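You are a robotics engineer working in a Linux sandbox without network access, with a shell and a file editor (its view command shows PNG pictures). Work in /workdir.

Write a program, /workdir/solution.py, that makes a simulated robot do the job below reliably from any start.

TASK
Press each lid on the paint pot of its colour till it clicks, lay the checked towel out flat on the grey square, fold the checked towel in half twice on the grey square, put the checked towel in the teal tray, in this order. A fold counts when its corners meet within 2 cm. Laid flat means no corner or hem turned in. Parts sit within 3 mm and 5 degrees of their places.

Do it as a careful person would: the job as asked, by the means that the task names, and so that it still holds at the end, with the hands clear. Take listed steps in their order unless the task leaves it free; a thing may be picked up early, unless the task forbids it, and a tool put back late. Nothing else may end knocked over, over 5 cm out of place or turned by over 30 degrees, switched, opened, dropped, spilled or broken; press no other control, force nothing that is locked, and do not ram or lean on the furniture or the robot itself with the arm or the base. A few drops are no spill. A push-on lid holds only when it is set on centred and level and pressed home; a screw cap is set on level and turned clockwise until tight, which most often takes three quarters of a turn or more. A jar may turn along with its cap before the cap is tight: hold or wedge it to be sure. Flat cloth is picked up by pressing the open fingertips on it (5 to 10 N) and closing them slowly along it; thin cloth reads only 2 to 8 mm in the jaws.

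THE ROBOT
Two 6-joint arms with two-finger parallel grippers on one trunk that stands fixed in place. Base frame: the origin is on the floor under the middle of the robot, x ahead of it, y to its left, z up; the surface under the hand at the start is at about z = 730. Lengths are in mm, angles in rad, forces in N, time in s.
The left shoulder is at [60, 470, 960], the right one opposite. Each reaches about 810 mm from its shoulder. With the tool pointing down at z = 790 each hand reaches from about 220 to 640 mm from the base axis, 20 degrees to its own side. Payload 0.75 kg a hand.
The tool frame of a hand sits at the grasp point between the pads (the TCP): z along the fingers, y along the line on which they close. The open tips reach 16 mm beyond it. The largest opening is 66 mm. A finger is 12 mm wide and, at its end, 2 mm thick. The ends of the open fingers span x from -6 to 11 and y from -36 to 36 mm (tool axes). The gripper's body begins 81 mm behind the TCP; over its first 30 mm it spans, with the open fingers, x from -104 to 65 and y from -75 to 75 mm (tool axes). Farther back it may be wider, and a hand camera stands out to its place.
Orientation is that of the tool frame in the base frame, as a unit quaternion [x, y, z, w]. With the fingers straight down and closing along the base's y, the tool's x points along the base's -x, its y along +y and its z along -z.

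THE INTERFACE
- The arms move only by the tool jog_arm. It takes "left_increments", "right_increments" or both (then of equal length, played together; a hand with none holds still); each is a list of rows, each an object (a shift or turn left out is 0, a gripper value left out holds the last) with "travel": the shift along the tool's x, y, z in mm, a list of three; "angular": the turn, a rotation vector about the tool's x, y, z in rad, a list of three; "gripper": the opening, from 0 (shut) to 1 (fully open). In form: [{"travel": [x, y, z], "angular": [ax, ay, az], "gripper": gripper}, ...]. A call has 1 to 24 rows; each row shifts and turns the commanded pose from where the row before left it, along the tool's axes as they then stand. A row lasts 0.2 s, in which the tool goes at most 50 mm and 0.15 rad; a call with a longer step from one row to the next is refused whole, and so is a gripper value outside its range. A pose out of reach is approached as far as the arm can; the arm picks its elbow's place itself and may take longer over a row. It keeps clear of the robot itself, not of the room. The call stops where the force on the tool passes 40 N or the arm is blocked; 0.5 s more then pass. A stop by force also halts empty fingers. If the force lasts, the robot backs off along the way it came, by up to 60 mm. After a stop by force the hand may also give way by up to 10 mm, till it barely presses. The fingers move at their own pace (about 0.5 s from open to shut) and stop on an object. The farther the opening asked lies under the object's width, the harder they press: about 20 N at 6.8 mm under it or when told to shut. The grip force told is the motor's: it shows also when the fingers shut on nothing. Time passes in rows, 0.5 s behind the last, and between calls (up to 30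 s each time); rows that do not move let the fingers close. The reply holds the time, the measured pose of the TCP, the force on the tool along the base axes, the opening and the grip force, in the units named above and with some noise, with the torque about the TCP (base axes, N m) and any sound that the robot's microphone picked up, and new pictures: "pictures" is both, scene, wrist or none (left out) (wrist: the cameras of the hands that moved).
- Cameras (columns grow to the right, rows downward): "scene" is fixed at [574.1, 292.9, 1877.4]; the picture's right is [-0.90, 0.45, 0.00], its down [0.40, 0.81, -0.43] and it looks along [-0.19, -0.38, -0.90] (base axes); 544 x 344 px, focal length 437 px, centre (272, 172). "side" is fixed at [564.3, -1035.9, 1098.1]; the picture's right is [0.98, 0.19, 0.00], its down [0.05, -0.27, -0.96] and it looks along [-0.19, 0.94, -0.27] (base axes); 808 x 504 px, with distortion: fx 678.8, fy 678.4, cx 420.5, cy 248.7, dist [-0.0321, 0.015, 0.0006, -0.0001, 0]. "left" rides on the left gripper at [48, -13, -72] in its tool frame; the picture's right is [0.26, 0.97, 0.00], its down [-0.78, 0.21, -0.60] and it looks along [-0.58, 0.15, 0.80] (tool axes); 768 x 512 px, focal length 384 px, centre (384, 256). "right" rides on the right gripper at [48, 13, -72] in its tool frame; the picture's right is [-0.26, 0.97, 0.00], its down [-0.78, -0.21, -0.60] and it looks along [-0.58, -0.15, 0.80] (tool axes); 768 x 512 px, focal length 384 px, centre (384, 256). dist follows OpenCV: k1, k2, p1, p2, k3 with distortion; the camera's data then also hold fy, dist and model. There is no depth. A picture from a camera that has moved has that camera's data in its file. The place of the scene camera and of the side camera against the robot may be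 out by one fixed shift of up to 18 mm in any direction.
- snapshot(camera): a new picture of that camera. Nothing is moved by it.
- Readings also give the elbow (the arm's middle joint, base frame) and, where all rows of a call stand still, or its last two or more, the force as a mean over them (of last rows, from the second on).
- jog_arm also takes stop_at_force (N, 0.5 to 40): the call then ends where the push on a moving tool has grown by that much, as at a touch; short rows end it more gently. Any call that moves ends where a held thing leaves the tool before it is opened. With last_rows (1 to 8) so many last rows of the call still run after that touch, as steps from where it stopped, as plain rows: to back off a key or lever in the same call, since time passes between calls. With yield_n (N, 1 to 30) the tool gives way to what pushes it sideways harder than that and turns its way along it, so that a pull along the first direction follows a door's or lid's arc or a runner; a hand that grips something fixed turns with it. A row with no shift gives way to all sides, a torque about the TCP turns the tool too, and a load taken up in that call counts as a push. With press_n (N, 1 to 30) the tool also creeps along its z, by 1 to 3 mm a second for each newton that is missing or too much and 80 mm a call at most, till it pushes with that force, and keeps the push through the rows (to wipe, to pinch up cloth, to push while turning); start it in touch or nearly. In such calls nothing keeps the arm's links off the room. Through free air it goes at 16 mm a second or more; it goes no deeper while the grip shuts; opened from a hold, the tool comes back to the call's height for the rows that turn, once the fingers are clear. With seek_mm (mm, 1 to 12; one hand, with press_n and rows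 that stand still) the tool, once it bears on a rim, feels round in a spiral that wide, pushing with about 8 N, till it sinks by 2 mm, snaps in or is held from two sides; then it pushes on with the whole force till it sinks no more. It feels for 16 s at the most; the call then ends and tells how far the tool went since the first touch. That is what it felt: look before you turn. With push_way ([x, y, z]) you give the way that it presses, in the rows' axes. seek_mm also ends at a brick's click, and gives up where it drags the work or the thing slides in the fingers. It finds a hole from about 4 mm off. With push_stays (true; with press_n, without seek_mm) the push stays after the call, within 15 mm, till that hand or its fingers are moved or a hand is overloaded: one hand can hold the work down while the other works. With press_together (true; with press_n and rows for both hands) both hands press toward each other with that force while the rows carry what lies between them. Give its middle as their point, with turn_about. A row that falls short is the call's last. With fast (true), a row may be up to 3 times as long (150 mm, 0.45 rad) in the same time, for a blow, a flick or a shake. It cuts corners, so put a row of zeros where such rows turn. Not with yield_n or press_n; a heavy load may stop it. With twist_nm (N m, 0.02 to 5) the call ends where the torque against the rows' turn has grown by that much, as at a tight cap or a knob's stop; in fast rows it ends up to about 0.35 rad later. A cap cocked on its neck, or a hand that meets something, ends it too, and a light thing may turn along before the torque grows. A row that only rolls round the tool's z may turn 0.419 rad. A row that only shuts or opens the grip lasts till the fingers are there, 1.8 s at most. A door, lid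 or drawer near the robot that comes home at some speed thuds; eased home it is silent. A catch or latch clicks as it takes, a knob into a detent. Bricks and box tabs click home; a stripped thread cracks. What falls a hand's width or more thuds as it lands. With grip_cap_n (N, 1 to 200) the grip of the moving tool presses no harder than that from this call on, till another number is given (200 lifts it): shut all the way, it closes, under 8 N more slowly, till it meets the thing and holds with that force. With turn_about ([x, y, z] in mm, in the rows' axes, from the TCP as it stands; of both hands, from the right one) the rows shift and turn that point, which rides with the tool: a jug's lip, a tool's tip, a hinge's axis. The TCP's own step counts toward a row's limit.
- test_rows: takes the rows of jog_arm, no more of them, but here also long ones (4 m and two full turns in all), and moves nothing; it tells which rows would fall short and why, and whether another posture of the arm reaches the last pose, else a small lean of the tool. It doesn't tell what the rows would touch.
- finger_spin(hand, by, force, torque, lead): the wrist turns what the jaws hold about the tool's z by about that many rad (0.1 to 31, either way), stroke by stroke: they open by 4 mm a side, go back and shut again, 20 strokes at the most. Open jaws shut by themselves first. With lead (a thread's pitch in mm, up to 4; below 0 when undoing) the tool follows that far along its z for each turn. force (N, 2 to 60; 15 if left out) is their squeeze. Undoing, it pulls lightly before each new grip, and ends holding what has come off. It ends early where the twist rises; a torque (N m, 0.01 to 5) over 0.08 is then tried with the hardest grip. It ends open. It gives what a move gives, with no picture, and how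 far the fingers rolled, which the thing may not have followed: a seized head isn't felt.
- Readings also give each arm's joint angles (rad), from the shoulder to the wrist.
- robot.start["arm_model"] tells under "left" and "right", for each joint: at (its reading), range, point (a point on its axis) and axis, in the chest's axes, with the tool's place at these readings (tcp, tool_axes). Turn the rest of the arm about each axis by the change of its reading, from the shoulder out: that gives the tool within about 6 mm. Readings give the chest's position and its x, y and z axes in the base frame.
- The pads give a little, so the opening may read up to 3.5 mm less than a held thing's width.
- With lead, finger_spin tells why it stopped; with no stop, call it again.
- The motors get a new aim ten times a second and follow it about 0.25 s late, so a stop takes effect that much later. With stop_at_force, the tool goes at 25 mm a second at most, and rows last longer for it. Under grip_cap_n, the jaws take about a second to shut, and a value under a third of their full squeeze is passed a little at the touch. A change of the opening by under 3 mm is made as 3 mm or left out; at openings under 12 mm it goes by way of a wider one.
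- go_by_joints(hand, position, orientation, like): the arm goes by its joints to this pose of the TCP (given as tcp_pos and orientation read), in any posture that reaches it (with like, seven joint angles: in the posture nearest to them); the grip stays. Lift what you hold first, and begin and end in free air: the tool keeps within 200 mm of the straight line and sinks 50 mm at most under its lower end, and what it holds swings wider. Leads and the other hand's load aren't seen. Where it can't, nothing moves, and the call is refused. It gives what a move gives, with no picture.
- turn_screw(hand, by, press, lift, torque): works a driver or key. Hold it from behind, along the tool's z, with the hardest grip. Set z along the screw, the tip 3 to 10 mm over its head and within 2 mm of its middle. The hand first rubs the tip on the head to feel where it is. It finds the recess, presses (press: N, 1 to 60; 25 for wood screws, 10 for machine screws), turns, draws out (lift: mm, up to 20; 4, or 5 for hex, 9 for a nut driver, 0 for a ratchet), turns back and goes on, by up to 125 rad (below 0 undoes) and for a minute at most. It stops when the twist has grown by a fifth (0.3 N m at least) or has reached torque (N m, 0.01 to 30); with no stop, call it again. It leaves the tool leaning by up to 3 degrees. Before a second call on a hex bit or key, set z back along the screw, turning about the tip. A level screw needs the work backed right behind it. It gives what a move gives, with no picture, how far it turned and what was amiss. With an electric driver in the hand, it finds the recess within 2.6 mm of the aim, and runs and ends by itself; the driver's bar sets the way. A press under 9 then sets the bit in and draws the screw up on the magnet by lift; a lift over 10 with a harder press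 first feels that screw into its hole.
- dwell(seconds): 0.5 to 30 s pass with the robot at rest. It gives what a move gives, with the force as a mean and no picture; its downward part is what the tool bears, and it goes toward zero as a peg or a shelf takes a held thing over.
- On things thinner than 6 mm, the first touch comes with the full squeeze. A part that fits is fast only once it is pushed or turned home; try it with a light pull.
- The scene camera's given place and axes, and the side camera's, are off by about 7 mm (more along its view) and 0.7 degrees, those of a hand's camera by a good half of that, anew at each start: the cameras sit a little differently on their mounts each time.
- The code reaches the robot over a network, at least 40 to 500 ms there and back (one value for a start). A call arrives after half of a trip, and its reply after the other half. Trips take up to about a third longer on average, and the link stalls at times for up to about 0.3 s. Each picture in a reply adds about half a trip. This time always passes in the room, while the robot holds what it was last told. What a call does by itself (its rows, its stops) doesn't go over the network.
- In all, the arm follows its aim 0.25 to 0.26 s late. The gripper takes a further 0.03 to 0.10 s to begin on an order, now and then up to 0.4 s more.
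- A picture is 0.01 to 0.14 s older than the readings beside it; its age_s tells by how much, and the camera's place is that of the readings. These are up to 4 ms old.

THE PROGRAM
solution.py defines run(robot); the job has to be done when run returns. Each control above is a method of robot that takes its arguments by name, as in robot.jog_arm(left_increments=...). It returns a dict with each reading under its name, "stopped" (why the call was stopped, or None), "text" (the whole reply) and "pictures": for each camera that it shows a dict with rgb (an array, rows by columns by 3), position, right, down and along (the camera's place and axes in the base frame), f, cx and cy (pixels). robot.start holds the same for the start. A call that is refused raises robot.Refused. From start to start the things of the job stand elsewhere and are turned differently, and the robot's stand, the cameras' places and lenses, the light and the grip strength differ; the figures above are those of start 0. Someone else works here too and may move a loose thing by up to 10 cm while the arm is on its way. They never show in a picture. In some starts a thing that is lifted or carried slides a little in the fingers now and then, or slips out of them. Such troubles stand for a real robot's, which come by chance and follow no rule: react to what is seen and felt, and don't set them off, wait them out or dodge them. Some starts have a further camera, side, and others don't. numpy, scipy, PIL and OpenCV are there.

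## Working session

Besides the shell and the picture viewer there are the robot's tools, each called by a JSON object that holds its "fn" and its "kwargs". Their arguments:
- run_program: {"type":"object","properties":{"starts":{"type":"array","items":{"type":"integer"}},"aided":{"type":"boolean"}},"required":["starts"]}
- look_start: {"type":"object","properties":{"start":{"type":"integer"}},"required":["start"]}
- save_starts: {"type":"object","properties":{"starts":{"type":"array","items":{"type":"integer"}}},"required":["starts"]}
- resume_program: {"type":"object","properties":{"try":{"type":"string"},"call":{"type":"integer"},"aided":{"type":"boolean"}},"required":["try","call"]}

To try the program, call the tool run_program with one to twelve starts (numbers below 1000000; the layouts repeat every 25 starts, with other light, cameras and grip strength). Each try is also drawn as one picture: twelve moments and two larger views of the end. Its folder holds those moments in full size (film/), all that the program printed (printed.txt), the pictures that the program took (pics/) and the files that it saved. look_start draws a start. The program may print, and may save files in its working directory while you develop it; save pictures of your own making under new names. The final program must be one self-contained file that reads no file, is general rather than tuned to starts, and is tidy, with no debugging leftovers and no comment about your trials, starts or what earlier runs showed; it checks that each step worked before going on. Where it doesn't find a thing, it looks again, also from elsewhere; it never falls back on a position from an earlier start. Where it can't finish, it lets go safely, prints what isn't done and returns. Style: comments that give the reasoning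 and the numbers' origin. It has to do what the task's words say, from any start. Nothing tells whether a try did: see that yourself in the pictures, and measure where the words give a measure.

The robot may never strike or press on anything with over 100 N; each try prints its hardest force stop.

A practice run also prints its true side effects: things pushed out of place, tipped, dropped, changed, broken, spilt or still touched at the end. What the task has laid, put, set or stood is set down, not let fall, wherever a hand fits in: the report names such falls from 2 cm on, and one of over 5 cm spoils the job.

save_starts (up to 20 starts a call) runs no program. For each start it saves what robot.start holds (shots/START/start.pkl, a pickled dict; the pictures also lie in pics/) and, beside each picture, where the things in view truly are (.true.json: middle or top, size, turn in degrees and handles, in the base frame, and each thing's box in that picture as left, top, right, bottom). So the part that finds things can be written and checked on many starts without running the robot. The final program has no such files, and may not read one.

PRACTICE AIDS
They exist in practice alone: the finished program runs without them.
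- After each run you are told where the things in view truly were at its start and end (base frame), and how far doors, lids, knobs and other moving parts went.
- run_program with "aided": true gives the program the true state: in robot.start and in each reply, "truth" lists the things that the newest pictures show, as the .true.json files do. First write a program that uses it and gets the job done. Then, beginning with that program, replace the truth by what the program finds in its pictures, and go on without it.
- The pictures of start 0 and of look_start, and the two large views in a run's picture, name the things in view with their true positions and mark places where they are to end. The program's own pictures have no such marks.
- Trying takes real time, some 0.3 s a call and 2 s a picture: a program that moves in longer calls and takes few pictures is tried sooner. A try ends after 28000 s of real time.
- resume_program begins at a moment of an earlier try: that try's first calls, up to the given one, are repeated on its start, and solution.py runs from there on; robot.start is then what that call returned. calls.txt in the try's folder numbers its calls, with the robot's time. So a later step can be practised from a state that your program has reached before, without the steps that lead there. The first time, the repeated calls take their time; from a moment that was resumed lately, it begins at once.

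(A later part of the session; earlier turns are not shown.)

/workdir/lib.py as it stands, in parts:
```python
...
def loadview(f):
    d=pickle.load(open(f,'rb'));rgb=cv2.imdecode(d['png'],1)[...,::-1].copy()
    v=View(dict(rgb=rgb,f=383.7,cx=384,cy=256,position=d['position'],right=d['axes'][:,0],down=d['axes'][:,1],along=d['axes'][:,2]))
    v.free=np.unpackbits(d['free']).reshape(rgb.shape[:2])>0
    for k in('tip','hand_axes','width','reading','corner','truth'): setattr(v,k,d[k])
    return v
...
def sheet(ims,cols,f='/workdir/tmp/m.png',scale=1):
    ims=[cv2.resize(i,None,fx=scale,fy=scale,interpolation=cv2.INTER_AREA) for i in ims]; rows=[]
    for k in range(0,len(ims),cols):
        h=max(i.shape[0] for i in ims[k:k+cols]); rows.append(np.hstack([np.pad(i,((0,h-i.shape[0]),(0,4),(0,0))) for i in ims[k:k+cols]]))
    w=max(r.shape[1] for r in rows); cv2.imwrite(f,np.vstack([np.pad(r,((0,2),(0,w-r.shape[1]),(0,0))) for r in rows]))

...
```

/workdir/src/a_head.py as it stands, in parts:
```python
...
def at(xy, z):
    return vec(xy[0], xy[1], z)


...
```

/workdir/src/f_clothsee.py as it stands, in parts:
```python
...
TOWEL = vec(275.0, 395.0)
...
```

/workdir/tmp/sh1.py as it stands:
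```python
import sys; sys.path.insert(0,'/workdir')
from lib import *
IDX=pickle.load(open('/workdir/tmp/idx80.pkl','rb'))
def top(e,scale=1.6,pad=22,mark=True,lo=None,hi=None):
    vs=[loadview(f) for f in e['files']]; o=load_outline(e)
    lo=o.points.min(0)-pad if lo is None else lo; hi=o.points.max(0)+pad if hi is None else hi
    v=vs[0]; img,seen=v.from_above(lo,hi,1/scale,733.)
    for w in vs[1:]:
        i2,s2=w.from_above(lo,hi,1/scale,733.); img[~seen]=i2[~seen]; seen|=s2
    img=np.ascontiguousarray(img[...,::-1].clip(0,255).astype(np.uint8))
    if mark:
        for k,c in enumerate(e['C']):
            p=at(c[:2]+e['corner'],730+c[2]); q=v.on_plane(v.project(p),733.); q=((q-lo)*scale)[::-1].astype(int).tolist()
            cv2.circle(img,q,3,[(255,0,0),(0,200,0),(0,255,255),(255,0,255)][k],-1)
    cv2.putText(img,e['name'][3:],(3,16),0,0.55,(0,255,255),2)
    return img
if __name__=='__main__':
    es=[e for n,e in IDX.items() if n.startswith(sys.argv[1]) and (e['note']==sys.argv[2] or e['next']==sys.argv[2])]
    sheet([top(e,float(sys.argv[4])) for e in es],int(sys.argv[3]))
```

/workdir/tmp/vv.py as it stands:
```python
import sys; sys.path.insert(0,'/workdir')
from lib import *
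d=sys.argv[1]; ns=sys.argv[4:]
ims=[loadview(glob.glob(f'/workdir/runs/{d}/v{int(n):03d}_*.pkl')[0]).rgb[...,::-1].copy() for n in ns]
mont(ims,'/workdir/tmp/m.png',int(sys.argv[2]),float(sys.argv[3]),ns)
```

View /workdir/tmp/m.png

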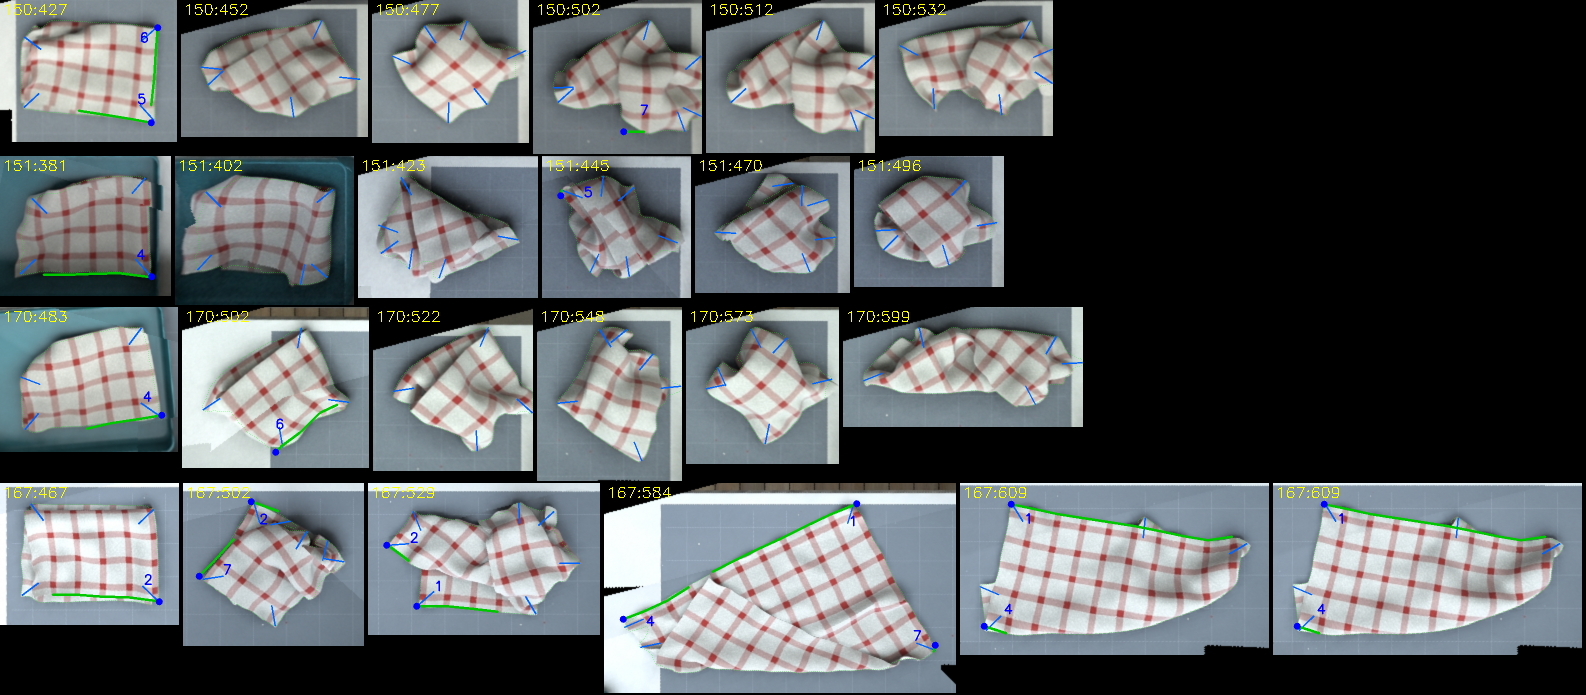

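```bash
cd /workdir; sed -n '/LIDS DONE/,/OUTLINE 136/p' runs/083_start150/log.txt | cut -c1-190; sed -n '/OUTLINE 381/,/OUTLINE 402/p' runs/083_start151/log.txt | cut -c1-230; grep -B8 -A6 "STOP the force" runs/083_start152/log.txt | cut -c1-200; python3 seq.py 080 | grep WEDGED; python3 seq.py 079 | grep WEDGED; grep -n "take_to_square" -B12 -A6 src/e_lids.py | head -60; cat src/f_tray.py
```

```text
LIDS DONE
#122 find_tray/park/travel r t=236/774 [ 251.3 -412.2  979.1] roll -0.9 lean 1 F [4 0 1] w 65.9 0.0 
TRAY [ 393. -173.] 90.0
#123 outline/view_of/travel l t=240/783 [ 213.3    3.2 1058.4] roll -1.8 lean 14 F [ 2 -7  3] w 65.9 0.1 
#124 outline/view_of/look l t=241/785 [ 212.9    3.5 1058.2] roll -1.8 lean 14 F [ 1 -4  2] w 65.9 0.0 
#125 outline/view_of/travel l t=253/812 [ 267.1    1.8 1055.4] roll -1.9 lean 13 F [-2  6 -2] w 65.9 0.1 
#126 outline/view_of/travel l t=266/842 [ 343.1 -158.1 1062.3] roll -4.8 lean 45 F [ 0 -2  2] w 65.9 0.0 
#127 outline/view_of/travel l t=270/850 [ 388.1 -259.9 1060.3] roll -5.1 lean 88 F [-2  1  4] w 65.9 0.0  left hand out of reach, approached as far as the arm can: row 16 (row 16: the arm is
#128 outline/view_of/travel l t=271/852 [ 388.4 -260.9 1060.4] roll -5.4 lean 88 F [-4  2  3] w 65.9 0.0  left hand out of reach, approached as far as the arm can: row 1 (row 1: the arm is s
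#129 outline/view_of/travel l t=273/856 [ 393.6 -271.  1060.1] roll -5.0 lean 93 F [-3  0  4] w 65.9 0.1  left hand out of reach, approached as far as the arm can: row 2 (row 2: joint 2 at i
#130 outline/view_of/look l t=274/860 [ 393.7 -270.9 1060.3] roll -5.1 lean 93 F [-4  0  4] w 65.9 0.2 
#131 outline/view_of/travel l t=275/864 [ 394.  -270.8 1060.6] roll -5.0 lean 93 F [-3  0  4] w 65.9 0.0  left hand out of reach, approached as far as the arm can: row 1 (row 1: joint 2 at i
#132 outline/view_of/travel l t=276/867 [ 394.7 -270.8 1061.3] roll -5.2 lean 94 F [-3  0  4] w 65.9 0.1  left hand out of reach, approached as far as the arm can: row 1 (row 1: joint 2 at i
#133 outline/view_of/look l t=277/870 [ 394.6 -271.  1062.5] roll -5.4 lean 94 F [-4  0  5] w 65.9 0.0 
#134 outline/view_of/travel l t=278/873 [ 394.8 -271.  1062.6] roll -5.3 lean 94 F [-3  0  3] w 65.9 0.0  left hand out of reach, approached as far as the arm can: row 1 (row 1: joint 2 at i
#135 outline/view_of/travel l t=280/875 [ 395.6 -271.2 1060.8] roll -5.4 lean 94 F [-4  0  4] w 65.9 0.1  left hand out of reach, approached as far as the arm can: row 1 (row 1: joint 2 at i
#136 outline/view_of/look l t=281/879 [ 395.3 -271.4 1060.7] roll -5.4 lean 94 F [-4 -1  4] w 65.9 0.0 
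OUTLINE 136 1377 []
OUTLINE 381 25276 [([475, -46], 4), ([358, -225], 10), ([470, -242], 8), ([327, -55], 9)]
SHAPE [137.5 197.5] off [-13.3 -26.7  -1.4  19.6] dent 18.0 wave 15.3 area 0.93 [ 324.5 -243.5] [474.5 -47.3]
LAG [-2.6 12.5] True 1
NEAT [-2.6 12.5] even 0.64
HEMS 0.23 0 pulls 0 lays 0
#382 outline/view_of/travel r t=708/2712 [ 617.8 -347.5  878.5] roll -22.2 lean 25 F [-6 -1 -1] w 66.0 0.0 
#383 outline/view_of/look r t=709/2715 [ 619.8 -347.6  878.2] roll -22.2 lean 25 F [-6 -2  0] w 66.0 0.1 
OUTLINE 383 28689 [([464, -245], 3), ([317, -32], 8)]
TIP [ 464.4 -245.3] Corner 128  shift [6. 8.]
#384 touch/hover/travel r t=714/2723 [ 665.9 -292.4  775.3] roll 0.5 lean 21 F [-8 -2  0] w 50.0 0.0 
#385 take/pinch/touch r t=716/2729 [ 669.2 -292.8  744.8] roll 0.3 lean 21 F [-7 -2  2] w 50.0 0.1 
#386 take/pinch/touch r t=718/2740 [ 671.6 -294.3  737.8] roll -0.4 lean 22 F [ 4  3 12] w 50.3 1.0 
#387 pinch/touch/press r t=719/2754 [ 671.9 -294.2  738.1] roll -0.4 lean 22 F [8 4 9] w 50.2 0.1 
#388 take/pinch/press r t=722/2787 [ 672.9 -295.8  738.2] roll -0.5 lean 22 F [3 0 9] w 11.8 13.6 
#389 draw_out/take/caught r t=723/2802 [ 666.6 -297.   745.4] roll 0.3 lean 20 F [-1  0 -2] w 4.9 13.4 
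PINCH right [ 442.8 -206.5] twist 45 4.9 13.4
#390 draw_out/lift/shift r t=725/2822 [ 644.4 -299.1  790.4] roll 2.2 lean 13 F [-14   0  10] w 4.9 13.2 STOP  the arm was blocked (hand on something outs
#391 run/let_go r t=727/2834 [ 643.  -294.1  791.1] roll 0.2 lean 12 F [-6 -2  4] w 4.9 13.4 STOP  the force on the tool changed by as much as
#392 run/let_go/grip r t=728/2843 [ 642.8 -294.   791.2] roll 0.2 lean 12 F [-7 -1  3] w 49.6 0.0 
#393 run/let_go/withdraw r t=729/2845 [ 642.8 -293.2  853.2] roll 0.4 lean 12 F [-1  0 -4] w 49.6 0.1 
#394 TOWEL step0 [[451, -234, 5], [399, -232, 5], [425, -259, 8], [425, -268, 20]] 0.26 775.0 edges [52.  37.6 15.  45.4]
#395 find/park/travel r t=735/2854 [ 304.3 -415.5  978.2] roll -0.4 lean 2 F [4 2 0] w 65.6 0.0 
#396 find/park/travel r t=736/2855 [ 293.  -422.2  984.3] roll 0.1 lean 1 F [4 2 1] w 65.6 0.1 
#397 outline/view_of/travel l t=738/2858 [ 311.5  140.9 1090.2] roll 1.1 lean 1 F [-3  4 -3] w 65.5 0.1 
#398 outline/view_of/look l t=738/2860 [ 312.   139.9 1091. ] roll 1.1 lean 1 F [-2  4 -3] w 65.5 0.1 
OUTLINE 398 0 []
#399 outline/view_of/travel l t=741/2864 [ 246.9  -10.3 1065.4] roll -1.6 lean 15 F [ 3 -7  3] w 65.5 0.0 
#400 outline/view_of/look l t=742/2867 [ 246.3   -9.8 1065.8] roll -1.6 lean 15 F [ 3 -6  3] w 65.5 0.0 
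#401 outline/view_of/travel l t=744/2869 [480.7   6.6 989.1] roll 5.7 lean 34 F [-5  5 -2] w 65.5 0.0 
#402 outline/view_of/look l t=745/2871 [481.4   5.8 989.5] roll 5.6 lean 34 F [-5  4  0] w 65.5 0.0 
OUTLINE 402 27092 [([336, -262], 10), ([452, -275], 8), ([474, -121], 11), ([463, -82], 10), ([332, -73], 9)]
  t736 #370 FOLD L2.2 R2.2 step1 [4,7,390,395,396,389] L5.0 step2 [12,5,5,15,4,12] WEDGED 12.4 WEDGED 11.6 R11.6 step3 [9,7,7,13,6,14] R6.6 step3 [13,11,3,21,12,16] ALLDONE 969.0 step3 [13,11,3,21,12,16]
  t845 #470 FOLD L2.2 R2.0 step1 [15,4,396,390,397,389] WEDGED 12.8 WEDGED 12.2 L11.0 step2 [9,4,377,381,378,380] 
  t668 #355 FOLD L2.2 R2.2 step1 [27,6,392,381,395,378] [STOP the force on the tool pas] WEDGED 8.6 L2.4 step2 [26,27,14,19,29,21] 
  t782 #431 FOLD L2.2 R2.2 step1 [21,4,396,388,396,388] [STOP the force on the tool pas] L2.8 step2 [24,4,27,28,27,25] WEDGED 15.5 R8.0 step3 [16,2,19,12,18,10] ALLDONE 952.8 step3 [16,2,19,12,18,10]
76-
77-        def clutter(yaw):
78-            return 4 * max(0.0, 20 - min(gap(to_things, yaw), gap(to_cloth, yaw)))
79-
80-        face = top + np.concatenate([radius * circle(24) for radius in (7, 11, 14)])
81-        hidden = np.mean(view.sample(paint_strength(view, colour), face) < 0.6) > 0.06
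82-        return clutter, hidden or max(gap(to_cloth, yaw) for yaw in range(0, 180, 15)) < 5
83-
84-    def fetch(self, colour):
85-        """Pick a lid up, looking once more from just above it: things get moved."""
86-        rig, arm = self.rig, self.arm
87-        if not self.survey(colour):
88:            self.towel.take_to_square()  # it may hide the lid
89-            return False
90-        top = self.lids.pop(colour)
91-        axes = self.grasp_axes(top, self.pots[colour])
92-        for attempt in range(3):
93-            rig.travel(arm, at(top, TABLE + 4) - 48 * axes[:, 2], axes, width=50)
94-            view = self.look()
95-            found = find_lid(view, colour, (top[:2] - 120, top[:2] + 120), self.pots[colour])
96-            say('lid', colour, top, found)
97-            if found is None:
98-                return False
99-            moved, top = norm(found - top), found
100-            if moved > 15:
101-                axes = self.grasp_axes(top, self.pots[colour])
102-                continue
103-            clutter, covered = self.surroundings(view, colour, top)
104:            if covered and self.towel.take_to_square():
105-                return False
106-            better = self.grasp_axes(top, self.pots[colour], clutter)
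107-            if attempt == 2 or norm(rotvec(axes.T @ better)) < 0.1:
108-                break
109-            axes = better
110-        else:
# ---------------------------------------------------------------- seeing the tray

TRAY, TRAY_RIM, TRAY_FLOOR = vec(215.0, 280.0), 25.0, 4.0  # its size, and heights over the counter


class Tray(namedtuple("Tray", "middle way")):
    """The tray's middle, and the direction of its length towards the left."""

    def outside(self, points):
        """How far points lie outside the rim; negative inside it."""
        return np.max(abs((points[..., :2] - self.middle) @ np.array([across(self.way), self.way]).T) - TRAY / 2, -1)


def find_tray(view, corner):
    """The tray, or None; corner is the square's as this view has it.

    The rim's rectangle is placed to take in most teal and least else, so part of the tray may be hidden.
    """
    cell, low = 3.0, corner + (-60, -560)
    rgb, seen = view.from_above(low, corner + (SILL - 20, SQUARE[1]), cell, TABLE + TRAY_RIM - 5)  # the sill hides more
    hue, chroma = hue_chroma(rgb, view.white)
    teal = (abs(wrap(hue - 190)) < 16) & (chroma > 0.3 * (rgb / view.white).max(2)) & seen
    votes = (teal - 0.5 * (seen & ~teal)).astype(np.float32)
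    offsets = cell * (np.indices((121, 121)).transpose(1, 2, 0) - 60)
    best = 0.25 * TRAY.prod() / cell ** 2, None
    for angle in range(0, 180, 2):
        way = heading(angle)
        inside = (abs(offsets @ way) < TRAY[1] / 2) & (abs(offsets @ across(way)) < TRAY[0] / 2)
        score = cv2.filter2D(votes, -1, inside.astype(np.float32), borderType=cv2.BORDER_CONSTANT)
        if score.max() > best[0]:
            best = score.max(), Tray(low + cell * vec(*np.unravel_index(score.argmax(), score.shape)), way)
    return best[1]
```

```bash
cd /workdir && python3 tmp/vv.py runs/083_start150 3 0.6 $(ls runs/083_start150/v1[23]*.pkl | sed 's/.*\/v//; s/_.*//' | tail -5); ls runs/083_start150/v1[23]*.pkl; grep -n "edge = right\|middle - " src_old*/h_job.py | cut -c1-200
```

```text
runs/083_start150/v121_right.pkl
runs/083_start150/v124_left.pkl
runs/083_start150/v130_left.pkl
runs/083_start150/v133_left.pkl
runs/083_start150/v136_left.pkl
src_old1/h_job.py:240:        middle = middle - self.rig.corner + 8 * across(way)
src_old1/h_job.py:241:        start, end = middle + (TRAY[1] / 2 + 20) * way, middle - (TOWEL[1] / 4 - 15) * way
src_old2/h_job.py:40:                where = self.tray.middle - self.rig.corner
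src_old2/h_job.py:273:        edge = right[1] + 28 * unit(right[0] - right[1])
src_old2/h_job.py:280:        middle, along = self.tray.middle - self.rig.corner, self.tray.way
src_old2/h_job.py:283:        start, end = self.right.tip[:2] - self.rig.corner, middle - 40 * across(along) - 48 * along
src_old3/h_job.py:42:                where = self.tray.middle - self.rig.corner
src_old3/h_job.py:316:        edge = right[1] + 28 * unit(right[0] - right[1])
src_old3/h_job.py:323:        middle, along = self.tray.middle - self.rig.corner, self.tray.way
src_old3/h_job.py:326:        start, end = self.right.tip[:2] - self.rig.corner, middle - 40 * across(along) - 48 * along
src_old4/h_job.py:41:                where = self.tray.middle - self.rig.corner
src_old4/h_job.py:378:        edge = right[1] + 28 * unit(right[0] - right[1])
src_old4/h_job.py:388:        middle, along = self.tray.middle - self.rig.corner, self.tray.way
src_old4/h_job.py:391:        start, end = self.right.tip[:2] - self.rig.corner, middle - 40 * across(along) - 48 * along
src_old5/h_job.py:43:                where = self.tray.middle - self.rig.corner if self.put_away(outline) else (100, 80)
src_old5/h_job.py:450:        edge = right[1] + 28 * unit(right[0] - right[1])
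src_old5/h_job.py:461:        middle, along = self.tray.middle - self.rig.corner, self.tray.way
src_old5/h_job.py:464:        start, end = self.right.tip[:2] - self.rig.corner, middle - 40 * across(along) - 60 * along
src_old5/h_job.py:474:            self.slide(self.right, self.tray.middle - 10 * along, 25 * along, 50, TRAY_FLOOR + 4)
src_old6/h_job.py:43:                where = self.tray.middle - self.rig.corner if self.put_away(outline) else (100, 80)
src_old6/h_job.py:490:        edge = right[1] + 28 * unit(right[0] - right[1])
src_old6/h_job.py:501:        middle, along = self.tray.middle - self.rig.corner, self.tray.way
src_old6/h_job.py:504:        start, end = self.right.tip[:2] - self.rig.corner, middle - 40 * across(along) - 50 * alongTraceback (most recent call last):
  File "/workdir/tmp/vv.py", line 4, in <module>
    ims=[loadview(glob.glob(f'/workdir/runs/{d}/v{int(n):03d}_*.pkl')[0]).rgb[...,::-1].copy() for n in ns]
                  ~~~~~~~~~~~~~~~~~~~~~~~~~~~~~~~~~~~~~~~~~~~~~~~~~~~^^^
IndexError: list index out of range
```

View /workdir/tmp/m.png

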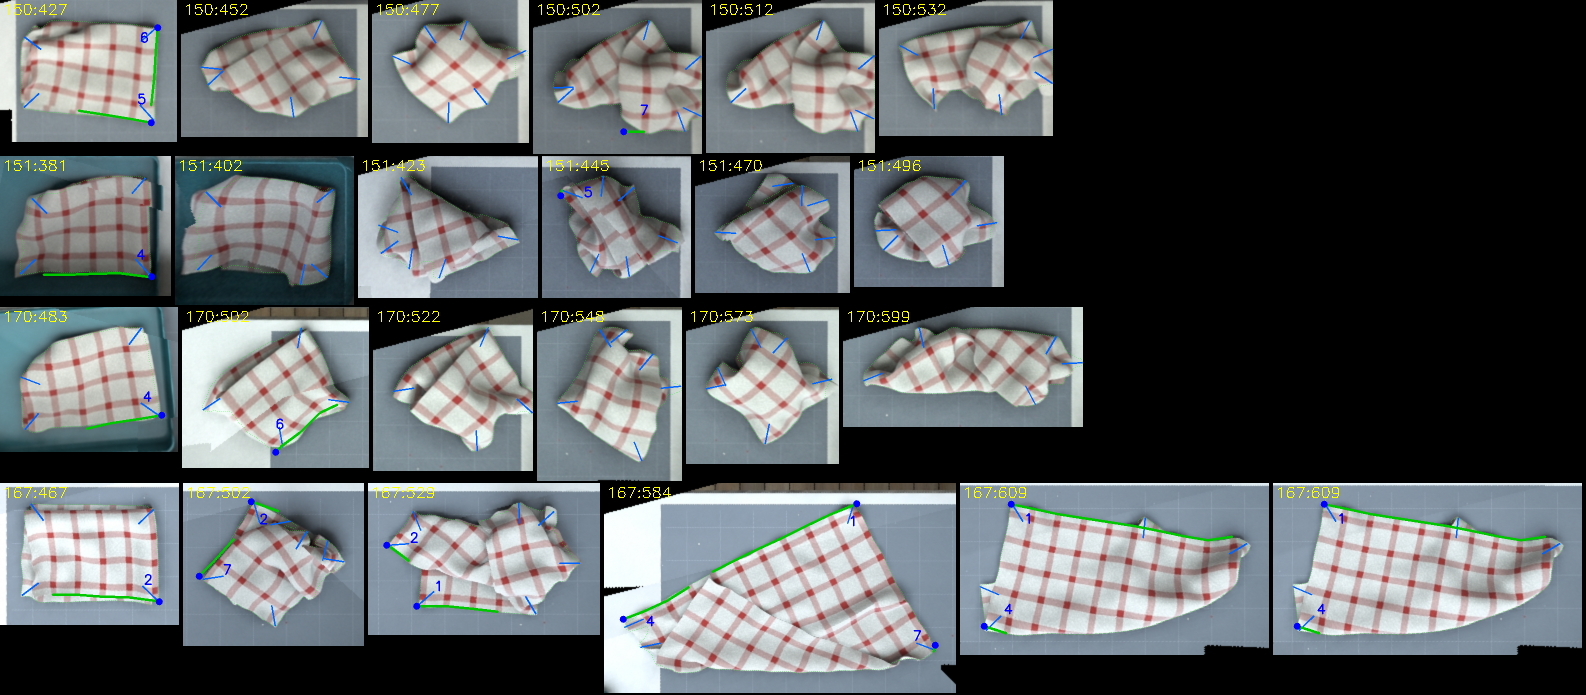

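```bash
cd /workdir && python3 tmp/vv.py 083_start150 2 0.8 124 130; grep -B9 -A5 "STOP *the force on the tool pas" runs/083_start152/log.txt | cut -c1-200;  grep -B4 -A3 "STOP *the force on the tool pas" runs/080_start1{16,22}/log.txt | cut -c1-200
```

```text
#677 outline/view_of/look l t=1138/4654 [ 365.1  406.7 1096.5] roll -1.6 lean 2 F [ 4 -1  2] w 66.1 0.0 
OUTLINE 677 53001 [([182, 31], 1), ([179, 433], 2), ([49, 34], 8), ([48, 431], 8)]
SHAPE [137.5 395. ] off [ -2.4  -0.2   2.7 -11.5] dent 4.6 wave 5.6 area 0.98 [47.  32.5] [184.8 432.8]
ENDS 0 [-0.7  4.4] hidden 1
ENDS 1 [-1.  -0.8] hidden -9
#678 touch/hover/travel l t=1141/4658 [339.9 332.4 776.8] roll -4.7 lean 5 F [2 0 2] w 53.8 0.1 
#679 fold_across/pinch_edge/touch l t=1143/4661 [340.  335.  747.1] roll -4.9 lean 5 F [ 1 -1  1] w 53.8 0.1 
#680 fold_across/pinch_edge/touch l t=1144/4663 [337.2 336.4 735. ] roll -4.8 lean 5 F [-3  0  1] w 53.8 0.1 
#681 pinch_edge/touch/press l t=1145/4667 [336.9 336.3 732.6] roll -4.9 lean 5 F [-8  4 22] w 54.5 1.4 
#682 fold_across/pinch_edge/press l t=1147/4677 [336.  334.  731.5] roll -4.6 lean 5 F [0 1 8] w 21.1 6.1 STOP  the force on the tool passed its limit at 4
#683 fold_across/pinch_edge/press l t=1149/4685 [337.6 333.4 732.1] roll -4.8 lean 5 F [-1  1 13] w 9.5 14.2 
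WEDGED 9.5
#684 fold_across/pinch_edge/press l t=1156/4721 [339.5 332.6 732.4] roll -5.2 lean 5 F [ 1 -1 10] w 7.7 15.6 
#685 fold_across/pinch_edge/caught l t=1157/4727 [336.1 335.  744.1] roll -4.4 lean 4 F [ 1  0 -3] w 2.0 19.9 
PINCH left [110.  412.4] twist 90 2.0 19.9
runs/080_start116/log.txt-#387 touch/hover/travel l t=731/1867 [351.9 309.3 778.7] roll -6.0 lean 6 F [0 0 1] w 53.0 0.0 
runs/080_start116/log.txt-#388 fold_across/pinch_edge/touch l t=733/1869 [352.5 314.4 743.8] roll -4.9 lean 5 F [-3  1  1] w 53.0 0.1 
runs/080_start116/log.txt-#389 fold_across/pinch_edge/touch l t=734/1871 [359.1 311.4 737.4] roll -5.2 lean 5 F [-3  1  2] w 53.0 0.0 
runs/080_start116/log.txt-#390 pinch_edge/touch/press l t=735/1874 [359.4 311.4 734.6] roll -5.1 lean 5 F [-9  5 23] w 53.6 1.6 
runs/080_start116/log.txt:#391 fold_across/pinch_edge/press l t=738/1881 [360.7 302.8 732.9] roll -5.6 lean 6 F [-1  4 11] w 17.4 4.6 STOP  the force on the tool passed its limit at 4
runs/080_start116/log.txt-#392 fold_across/pinch_edge/press l t=740/1887 [361.1 302.  733.6] roll -5.4 lean 5 F [-1  0 12] w 8.6 15.1 
runs/080_start116/log.txt-WEDGED 8.6
runs/080_start116/log.txt-#393 fold_across/pinch_edge/press l t=742/1896 [361.1 304.3 734.1] roll -5.1 lean 5 F [-2  0 10] w 7.2 17.4 
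--
runs/080_start122/log.txt-#474 touch/hover/travel l t=852/2580 [350.2 396.9 779.9] roll -6.3 lean 6 F [ 0 -1  2] w 53.1 0.0 
runs/080_start122/log.txt-#475 fold_across/pinch_edge/touch l t=854/2582 [352.7 400.9 745. ] roll -4.9 lean 5 F [ 1 -1  3] w 53.1 0.0 
runs/080_start122/log.txt-#476 fold_across/pinch_edge/touch l t=855/2583 [350.8 401.1 735.1] roll -4.8 lean 5 F [0 0 1] w 53.1 0.0 
runs/080_start122/log.txt-#477 pinch_edge/touch/press l t=857/2587 [351.  401.2 732.8] roll -4.9 lean 5 F [-8  3 25] w 53.2 1.1 
runs/080_start122/log.txt:#478 fold_across/pinch_edge/press l t=860/2596 [350.5 388.4 732. ] roll -5.0 lean 5 F [ 1 -2  8] w 9.2 2.2 STOP  the force on the tool passed its limit at 4
runs/080_start122/log.txt-#479 fold_across/pinch_edge/press l t=861/2603 [351.4 389.  732. ] roll -5.0 lean 5 F [-2  0  9] w 2.8 16.5 
runs/080_start122/log.txt-#480 fold_across/pinch_edge/caught l t=862/2607 [348.5 390.5 742.3] roll -4.7 lean 5 F [ 2  0 -3] w 2.8 16.9 
runs/080_start122/log.txt-PINCH left [112.7 420.2] twist 90 2.8 16.9
```

View /workdir/tmp/m.png

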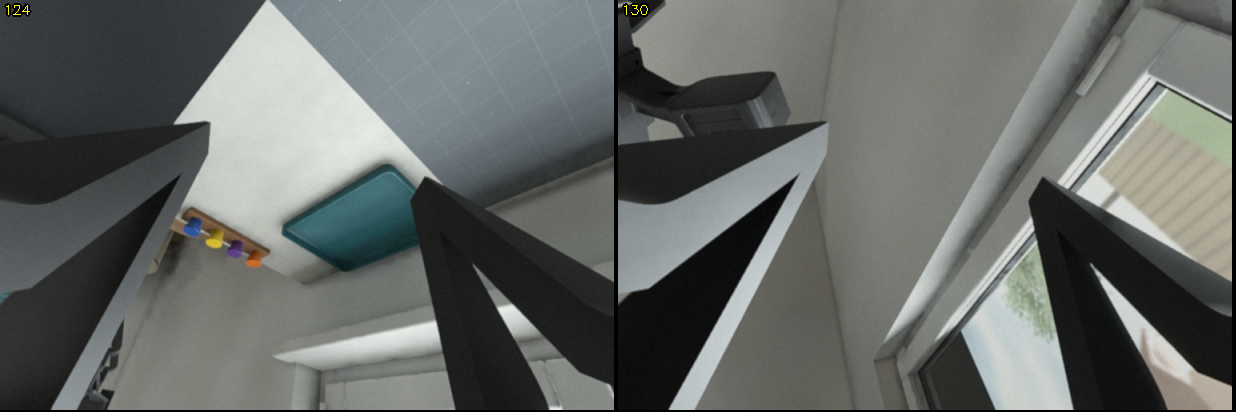

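```bash
cd /workdir; ls -la --time-style=full-iso src_old*/h_job.py | cut -c24-; for d in $(grep -l "put_away" runs/0[4-7]*/log.txt); do echo $d $(stat -c %y $d | cut -c12-16); grep "PINCH right\|TOWEL \(step2\|step3\|pinched3\|released\|stored\|put\|end\|folded\|tray\)" $d | tail -5 | cut -c1-110; done 2>/dev/null | head -120
```

```text
t 13319 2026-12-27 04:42:04.398685856 +0000 src_old1/h_job.py
t 16228 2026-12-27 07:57:15.474340421 +0000 src_old2/h_job.py
t 18848 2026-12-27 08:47:32.042161700 +0000 src_old3/h_job.py
t 23347 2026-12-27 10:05:18.998434358 +0000 src_old4/h_job.py
t 27898 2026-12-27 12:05:19.330249274 +0000 src_old5/h_job.py
t 29824 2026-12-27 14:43:34.461203500 +0000 src_old6/h_job.py
runs/066_start3/log.txt 05:29
PINCH right [198.2  11.9] twist -91 4.3 17.3
#44 TOWEL pinched3 [[221, -15, 15], [213, 10, 21], [202, 9, 19], [186, 12, 19]] 0.26 770.0 edges [27.9 11.2 16
#52 TOWEL released [[275, -108, 1], [451, -249, 5], [442, -252, 9], [430, -226, 16]] 0.31 788.0 edges [225.6  
#60 TOWEL tray [[275, -107, 1], [454, -253, 5], [443, -257, 5], [430, -225, 13]] 0.31 787.0 edges [231.   11.7
runs/067_start3/log.txt 05:35
PINCH right [197.9  18.9] twist -91 5.1 10.9
#44 TOWEL pinched3 [[209, 16, 31], [209, 15, 26], [175, -8, 22], [193, 18, 35]] 0.23 773.0 edges [ 5.1 41.8 35
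#52 TOWEL released [[440, -255, 14], [440, -257, 15], [442, -201, 30], [427, -231, 26]] 0.24 793.0 edges [ 2.2
#60 TOWEL tray [[439, -257, 10], [440, -263, 10], [444, -206, 10], [426, -233, 18]] 0.25 772.0 edges [ 6.1 57.
runs/068_start3/log.txt 05:40
PINCH right [199.1  13.2] twist -91 6.5 10.0
#44 TOWEL pinched3 [[210, -6, 11], [211, 6, 33], [207, 10, 32], [205, 12, 48]] 0.25 778.0 edges [25.6  5.7 16.
#52 TOWEL released [[452, -249, 10], [449, -246, 14], [442, -243, 19], [439, -238, 37]] 0.26 770.0 edges [ 5.8
#60 TOWEL tray [[456, -251, 5], [454, -249, 7], [442, -256, 6], [441, -244, 17]] 0.27 760.0 edges [ 3.5 13.9 1
runs/074_start24/log.txt 08:34
PINCH right [154.9 103.8] twist -91 5.1 16.3
#379 TOWEL pinched3 [[168, 100, 29], [158, 101, 15], [152, 102, 49], [175, 101, 50]] 0.23 780.0 edges [17.2 34
#387 TOWEL released [[409, -185, 22], [392, -166, 5], [388, -172, 38], [411, -172, 32]] 0.25 770.0 edges [30.6
#394 TOWEL step3 [[410, -193, 12], [392, -163, 5], [392, -176, 15], [415, -173, 15]] 0.26 761.0 edges [35.7 16
#399 TOWEL step3 [[410, -193, 12], [392, -163, 5], [392, -176, 15], [415, -173, 15]] 0.26 761.0 edges [35.7 16
runs/075_start103/log.txt 09:41
#205 TOWEL step3 [[184, -14, 3], [153, -16, 5], [184, -3, 3], [194, 25, 12]] 0.27 760.0 edges [31.1 33.7 31.1 
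PINCH right [55.3 86.5] twist 15 2.9 17.0
PINCH right [241.4  20.5] twist -60 2.3 17.5
PINCH right [80.1 -3.8] twist 0 2.5 16.7
#447 TOWEL step3 [[276, 400, 2], [15, 376, 14], [28, -12, 4], [296, 17, 6]] 0.98 744.0 edges [262.4 388.3 269.
runs/075_start119/log.txt 09:47
PINCH right [154.1  50.1] twist -91 8.4 13.7
#500 TOWEL pinched3 [[171, 37, 29], [166, 51, 51], [159, 47, 14], [168, 43, 17]] 0.23 781.0 edges [26.6 37.9 1
#508 TOWEL released [[409, -188, 9], [405, -186, 22], [393, -182, 5], [403, -187, 5]] 0.25 766.0 edges [13.7 2
#515 TOWEL step3 [[413, -182, 5], [406, -180, 8], [390, -190, 5], [404, -186, 5]] 0.25 764.0 edges [ 7.9 19.1 
#520 TOWEL step3 [[413, -182, 5], [406, -180, 8], [390, -190, 5], [404, -186, 5]] 0.25 764.0 edges [ 7.9 19.1 
runs/078_start103/log.txt 10:56
PINCH right [149.2 -25.9] twist -90 12.4 14.8
#116 TOWEL pinched3 [[164, -34, 14], [169, -34, 22], [172, -28, 36], [166, -31, 38]] 0.24 772.0 edges [ 9.4 15
#124 TOWEL released [[449, -236, 9], [444, -256, 7], [448, -255, 16], [446, -245, 27]] 0.26 763.0 edges [20.7 
#134 TOWEL step3 [[449, -236, 5], [447, -258, 5], [450, -256, 7], [449, -244, 15]] 0.26 759.0 edges [22.1  4.1
#139 TOWEL step3 [[449, -236, 5], [447, -258, 5], [450, -256, 7], [449, -244, 15]] 0.26 759.0 edges [22.1  4.1
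runs/079_start127/log.txt 11:28
#299 TOWEL pinched3 [[195, 47, 8], [197, 50, 22], [199, 47, 15], [195, 38, 29]] 0.24 771.0 edges [14.5  7.9 17
#307 TOWEL released [[438, -194, 7], [438, -199, 6], [437, -202, 5], [438, -204, 18]] 0.25 772.0 edges [ 5.1  
#315 TOWEL step25 [[440, -194, 6], [439, -200, 7], [439, -208, 5], [436, -204, 18]] 0.25 771.0 edges [ 6.2  8.
#324 TOWEL step3 [[435, -193, 7], [435, -198, 7], [430, -201, 7], [432, -187, 18]] 0.26 759.0 edges [ 5.   5.8
#329 TOWEL step3 [[435, -193, 7], [435, -198, 7], [430, -201, 7], [432, -187, 18]] 0.26 759.0 edges [ 5.   5.8
runs/079_start133/log.txt 11:54
#623 TOWEL pinched3 [[193, -30, 46], [206, 16, 9], [198, -23, 34], [209, -20, 35]] 0.24 776.0 edges [60.4 47. 
#631 TOWEL released [[443, -263, 29], [304, -177, 19], [232, -73, 4], [236, -80, 6]] 0.39 777.0 edges [163.8 1
#638 TOWEL step25 [[457, -256, 9], [305, -176, 19], [232, -73, 3], [236, -80, 6]] 0.41 777.0 edges [172.1 127.
#646 TOWEL step3 [[462, -235, 11], [310, -170, 16], [232, -72, 2], [237, -80, 4]] 0.41 776.0 edges [165.4 126.
#653 TOWEL step3 [[462, -235, 11], [310, -170, 16], [232, -72, 2], [237, -80, 4]] 0.41 776.0 edges [165.4 126.
runs/079_start140/log.txt 11:47
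#519 TOWEL pinched3 [[168, 37, 13], [170, 34, 15], [163, 33, 19], [161, 32, 62]] 0.24 792.0 edges [ 4.1  8.1 4
#527 TOWEL released [[398, -307, 6], [401, -307, 7], [391, -313, 7], [387, -319, 25]] 0.25 770.0 edges [ 3.2 1
#534 TOWEL step25 [[399, -308, 5], [404, -307, 6], [396, -316, 11], [394, -313, 22]] 0.24 767.0 edges [ 5.2 13
#542 TOWEL step3 [[399, -307, 6], [399, -303, 8], [391, -307, 13], [395, -296, 17]] 0.24 767.0 edges [ 4.5 10.
#547 TOWEL step3 [[399, -307, 6], [399, -303, 8], [391, -307, 13], [395, -296, 17]] 0.24 767.0 edges [ 4.5 10.
runs/079_start144/log.txt 11:43
#454 TOWEL pinched3 [[161, -31, 40], [166, -20, 29], [149, -24, 12], [156, -25, 14]] 0.24 772.0 edges [16.3 24
#462 TOWEL released [[404, -192, 28], [411, -177, 22], [394, -174, 5], [396, -194, 19]] 0.25 778.0 edges [17.6
#470 TOWEL step25 [[409, -193, 17], [412, -176, 15], [394, -171, 5], [399, -197, 12]] 0.25 769.0 edges [17.4 2
#480 TOWEL step3 [[412, -188, 13], [415, -158, 14], [396, -169, 5], [400, -196, 7]] 0.26 779.0 edges [30.2 23.
#483 TOWEL step3 [[412, -188, 13], [415, -158, 14], [396, -169, 5], [400, -196, 7]] 0.26 779.0 edges [30.2 23.
```

```bash
cd /workdir && for d in runs/083*; do python3 - $d <<'EOF'
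import sys,re
L=open(sys.argv[1]+'/log.txt').read().split('\n'); dents=[]; tw=''
for i,l in enumerate(L):
    if ' TOWEL ' in l: tw=re.search(r'\[\[.*\]\]',l).group(0); 
    if ' TOWEL step0' in l: dents=[]
    if l.startswith('DENT'): dents.append(l[5:].replace(' ','',1))
    if l.startswith('SWEEP'): print(sys.argv[1][-3:],'  sweep',l[6:30],dents,tw)
    if l.startswith('HALFWAY'): print(sys.argv[1][-3:],'FLAT',dents,tw)
    if ' TOWEL step1' in l: print('       half',tw,L[i+1][11:21],[x for x in L[i:i+14] if x.startswith('ENDS')])
EOF
done
```

```text
150 FLAT ['00 3.7', '10 2.8', '01 4.8'] [[99, 429, 5], [370, 413, 8], [349, 22, 1], [76, 35, 1]]
       half [[204, 421, 1], [211, 410, 12], [178, 19, 3], [189, 23, 2]]  [17, 11,  ['ENDS 0 [-0.4 10.5] hidden -7', 'ENDS 1 [7.6 1.2] hidden -6']
151 FLAT ['00 3.6', '10 2.5', '01 8.4'] [[19, 38, 6], [286, 47, 11], [291, 438, 1], [16, 433, 8]]
       half [[174, 29, 1], [167, 38, 13], [176, 427, 3], [173, 425, 1]]  [16, 4, 3 ['ENDS 0 [-4.2  5. ] hidden -5', 'ENDS 1 [-0.8  4.7] hidden -3']
152 FLAT ['00 5.8', '10 8.1', '01 5.3'] [[21, 53, 1], [289, 66, 1], [275, 462, 2], [3, 442, 16]]
       half [[161, 24, 1], [176, 29, 1], [177, 424, 3], [171, 420, 1]]  [15, 7, 3 ['ENDS 0 [1.8 3.5] hidden -9', 'ENDS 1 [0.2 5.9] hidden -6']
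152   sweep left [26.6 -0.2] 10.8803 ['00 10.9', '10 5.3', '01 0.2'] [[294, 7, 6], [24, 11, 1], [0, 386, 2], [274, 403, 1]]
152 FLAT ['00 6.4', '10 3.3', '01 0.8'] [[305, 21, 7], [35, 8, 1], [11, 397, 2], [285, 418, 1]]
       half [[174, 34, 9], [168, 34, 1], [173, 426, 1], [176, 430, 2]]  [10, 5, 3 ['ENDS 0 [-0.7  4.4] hidden 1', 'ENDS 1 [-1.  -0.8] hidden -9']
153   sweep left [307.   39.8] 16.73 ['00 5.9', '10 4.1', '01 16.7'] [[34, 22, 2], [292, 45, 1], [282, 433, 1], [13, 415, 7]]
153   sweep left [308.5  38.4] 11.17 ['00 5.8', '10 4.4', '01 11.2'] [[34, 22, 2], [298, 41, 1], [282, 433, 1], [13, 415, 7]]
153 FLAT ['00 5.8', '10 4.1', '01 9.6'] [[34, 22, 1], [302, 40, 1], [282, 432, 1], [14, 415, 7]]
       half [[163, 23, 1], [168, 28, 1], [177, 423, 2], [174, 419, 1]]  [7, 5, 39 ['ENDS 0 [-0.7  0.2] hidden -9', 'ENDS 1 [1.8 9.4] hidden -7']
155   sweep left [13.2 42.1] 16.3685 [] [[25, 402, 1], [283, 403, 17], [285, 18, 4], [19, 54, 21]]
155   sweep left [18.2 45.3] 12.4765 [] [[25, 402, 1], [283, 403, 17], [285, 18, 4], [19, 54, 17]]
155 FLAT ['00 5.3', '10 6.7', '01 1.6'] [[40, 437, 1], [300, 426, 17], [295, 35, 4], [23, 51, 14]]
       half [[172, 421, 1], [166, 413, 20], [173, 24, 6], [173, 27, 1]]  [21, 5, 3 ['ENDS 0 [1.8 5.5] hidden -2', 'ENDS 1 [-0.6  8.6] hidden -2']
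158 FLAT ['00 4.5', '10 2.9', '01 7.0'] [[84, 456, 5], [350, 411, 12], [287, 26, 1], [24, 70, 6]]
       half [[171, 412, 1], [171, 412, 13], [175, 22, 2], [166, 18, 2]]  [12, 9, 3 ['ENDS 0 [2.5 7.8] hidden 2', 'ENDS 1 [-3.3  3.8] hidden -7']
164 FLAT ['00 3.6', '10 2.2', '01 4.0'] [[5, 48, 1], [280, 31, 1], [306, 420, 1], [33, 439, 5]]
       half [[173, 35, 4], [175, 38, 5], [175, 432, 3], [176, 429, 1]]  [3, 3, 39 ['ENDS 0 [-2.1  3.1] hidden -4', 'ENDS 1 [1.6 5.6] hidden -6']
167   sweep left [25.8 35.1] 9.07487 ['00 9.1', '10 1.3', '01 2.1'] [[299, 17, 1], [28, 42, 14], [42, 429, 1], [295, 398, 27]]
167   sweep left [319.5 412.8] 23.25 [] [[299, 17, 1], [36, 37, 8], [40, 427, 2], [293, 396, 27]]
167 FLAT ['00 8.0', '10 1.8', '01 2.7'] [[299, 17, 1], [36, 37, 8], [44, 428, 1], [314, 404, 19]]
       half [[175, 27, 1], [174, 33, 1], [168, 430, 1], [169, 421, 20]]  [6, 21, 3 ['ENDS 0 [-3.   4.6] hidden -1', 'ENDS 1 [7.5 4.7] hidden -4']
168 FLAT ['00 4.4', '10 6.0', '01 5.0'] [[350, 400, 3], [80, 437, 1], [20, 60, 9], [286, 15, 1]]
       half [[178, 418, 5], [172, 418, 3], [172, 23, 1], [174, 26, 1]]  [6, 3, 39 ['ENDS 0 [3.1 4.8] hidden -6', 'ENDS 1 [-1.   8.8] hidden -2']
170   sweep left [298.9 413. ] 11.37 [] [[29, 429, 7], [283, 394, 16], [249, 31, 1], [5, 50, 1]]
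170   sweep right [274.2  27.3] 11.2 [] [[25, 444, 1], [289, 408, 16], [260, 32, 1], [4, 54, 1]]
170 FLAT ['00 3.5', '10 3.8', '01 5.1'] [[31, 450, 1], [300, 420, 17], [274, 36, 1], [6, 56, 1]]
       half [[170, 458, 6], [171, 443, 22], [172, 60, 3], [172, 61, 1]]  [21, 2, 3 ['ENDS 0 [-2.8  6.6] hidden -2', 'ENDS 1 [2.3 2.3] hidden -2']
173   sweep right [304.1  19. ] 10.2 ['00 6.0', '10 6.2', '01 10.3'] [[32, 23, 3], [293, 22, 1], [304, 417, 1], [32, 410, 11]]
173 FLAT ['00 4.8', '10 3.8', '01 6.9'] [[7, 33, 2], [274, 34, 3], [280, 429, 1], [5, 421, 8]]
       half [[167, 28, 1], [164, 33, 6], [176, 427, 2], [171, 423, 1]]  [7, 6, 39 ['ENDS 0 [2.8 4.7] hidden 5', 'ENDS 1 [-0.4  6.8] hidden 6']
174   sweep left [  3.4 110.5] 14.93 ['00 14.9', '10 5.5', '01 2.3'] [[115, 479, 1], [369, 408, 16], [258, 36, 8], [9, 129, 17]]
```

```bash
cd /workdir && cat > tmp/d4.py <<'EOF'
import sys; sys.path.insert(0,'/workdir'); sys.path.insert(0,'/workdir/tmp')
from sh1 import *
ims=[]; keys=list(IDX)
for i,n in enumerate(keys):
    e=IDX[n]
    if n.startswith('083') and e['next']=='fold' and n[4:7] in('155','170','167'):
        for q in (IDX[keys[i-1]],e):
            vs=[loadview(f) for f in q['files']]
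            for v in vs: print(q['name'],v.position-at(e['corner'],730))
            im=vs[0].rgb[...,::-1].copy(); im[~vs[0].free]//=2; ims.append(im)
sheet(ims,2,scale=0.7)
EOF
python3 tmp/d4.py
```

```text
083s155:547 [ 32.8 215.  450.3]
083s155:547 [-83.4 162.2 456. ]
083s155:547 [ 87.1 108.1 402.3]
083s155:547 [169.9 478.  454. ]
083s155:549 [293.5 334.5 454.8]
083s167:356 [ 29.8 222.1 457.1]
083s167:356 [-75.9 155.6 453.9]
083s167:356 [ 57.  105.1 377.4]
083s167:358 [257.6 322.1 449.3]
083s170:364 [ 28.4 212.7 458. ]
083s170:364 [-97.9 165.9 462.1]
083s170:364 [ 76.  128.1 409.1]
083s170:366 [281.4 341.4 460.2]
```

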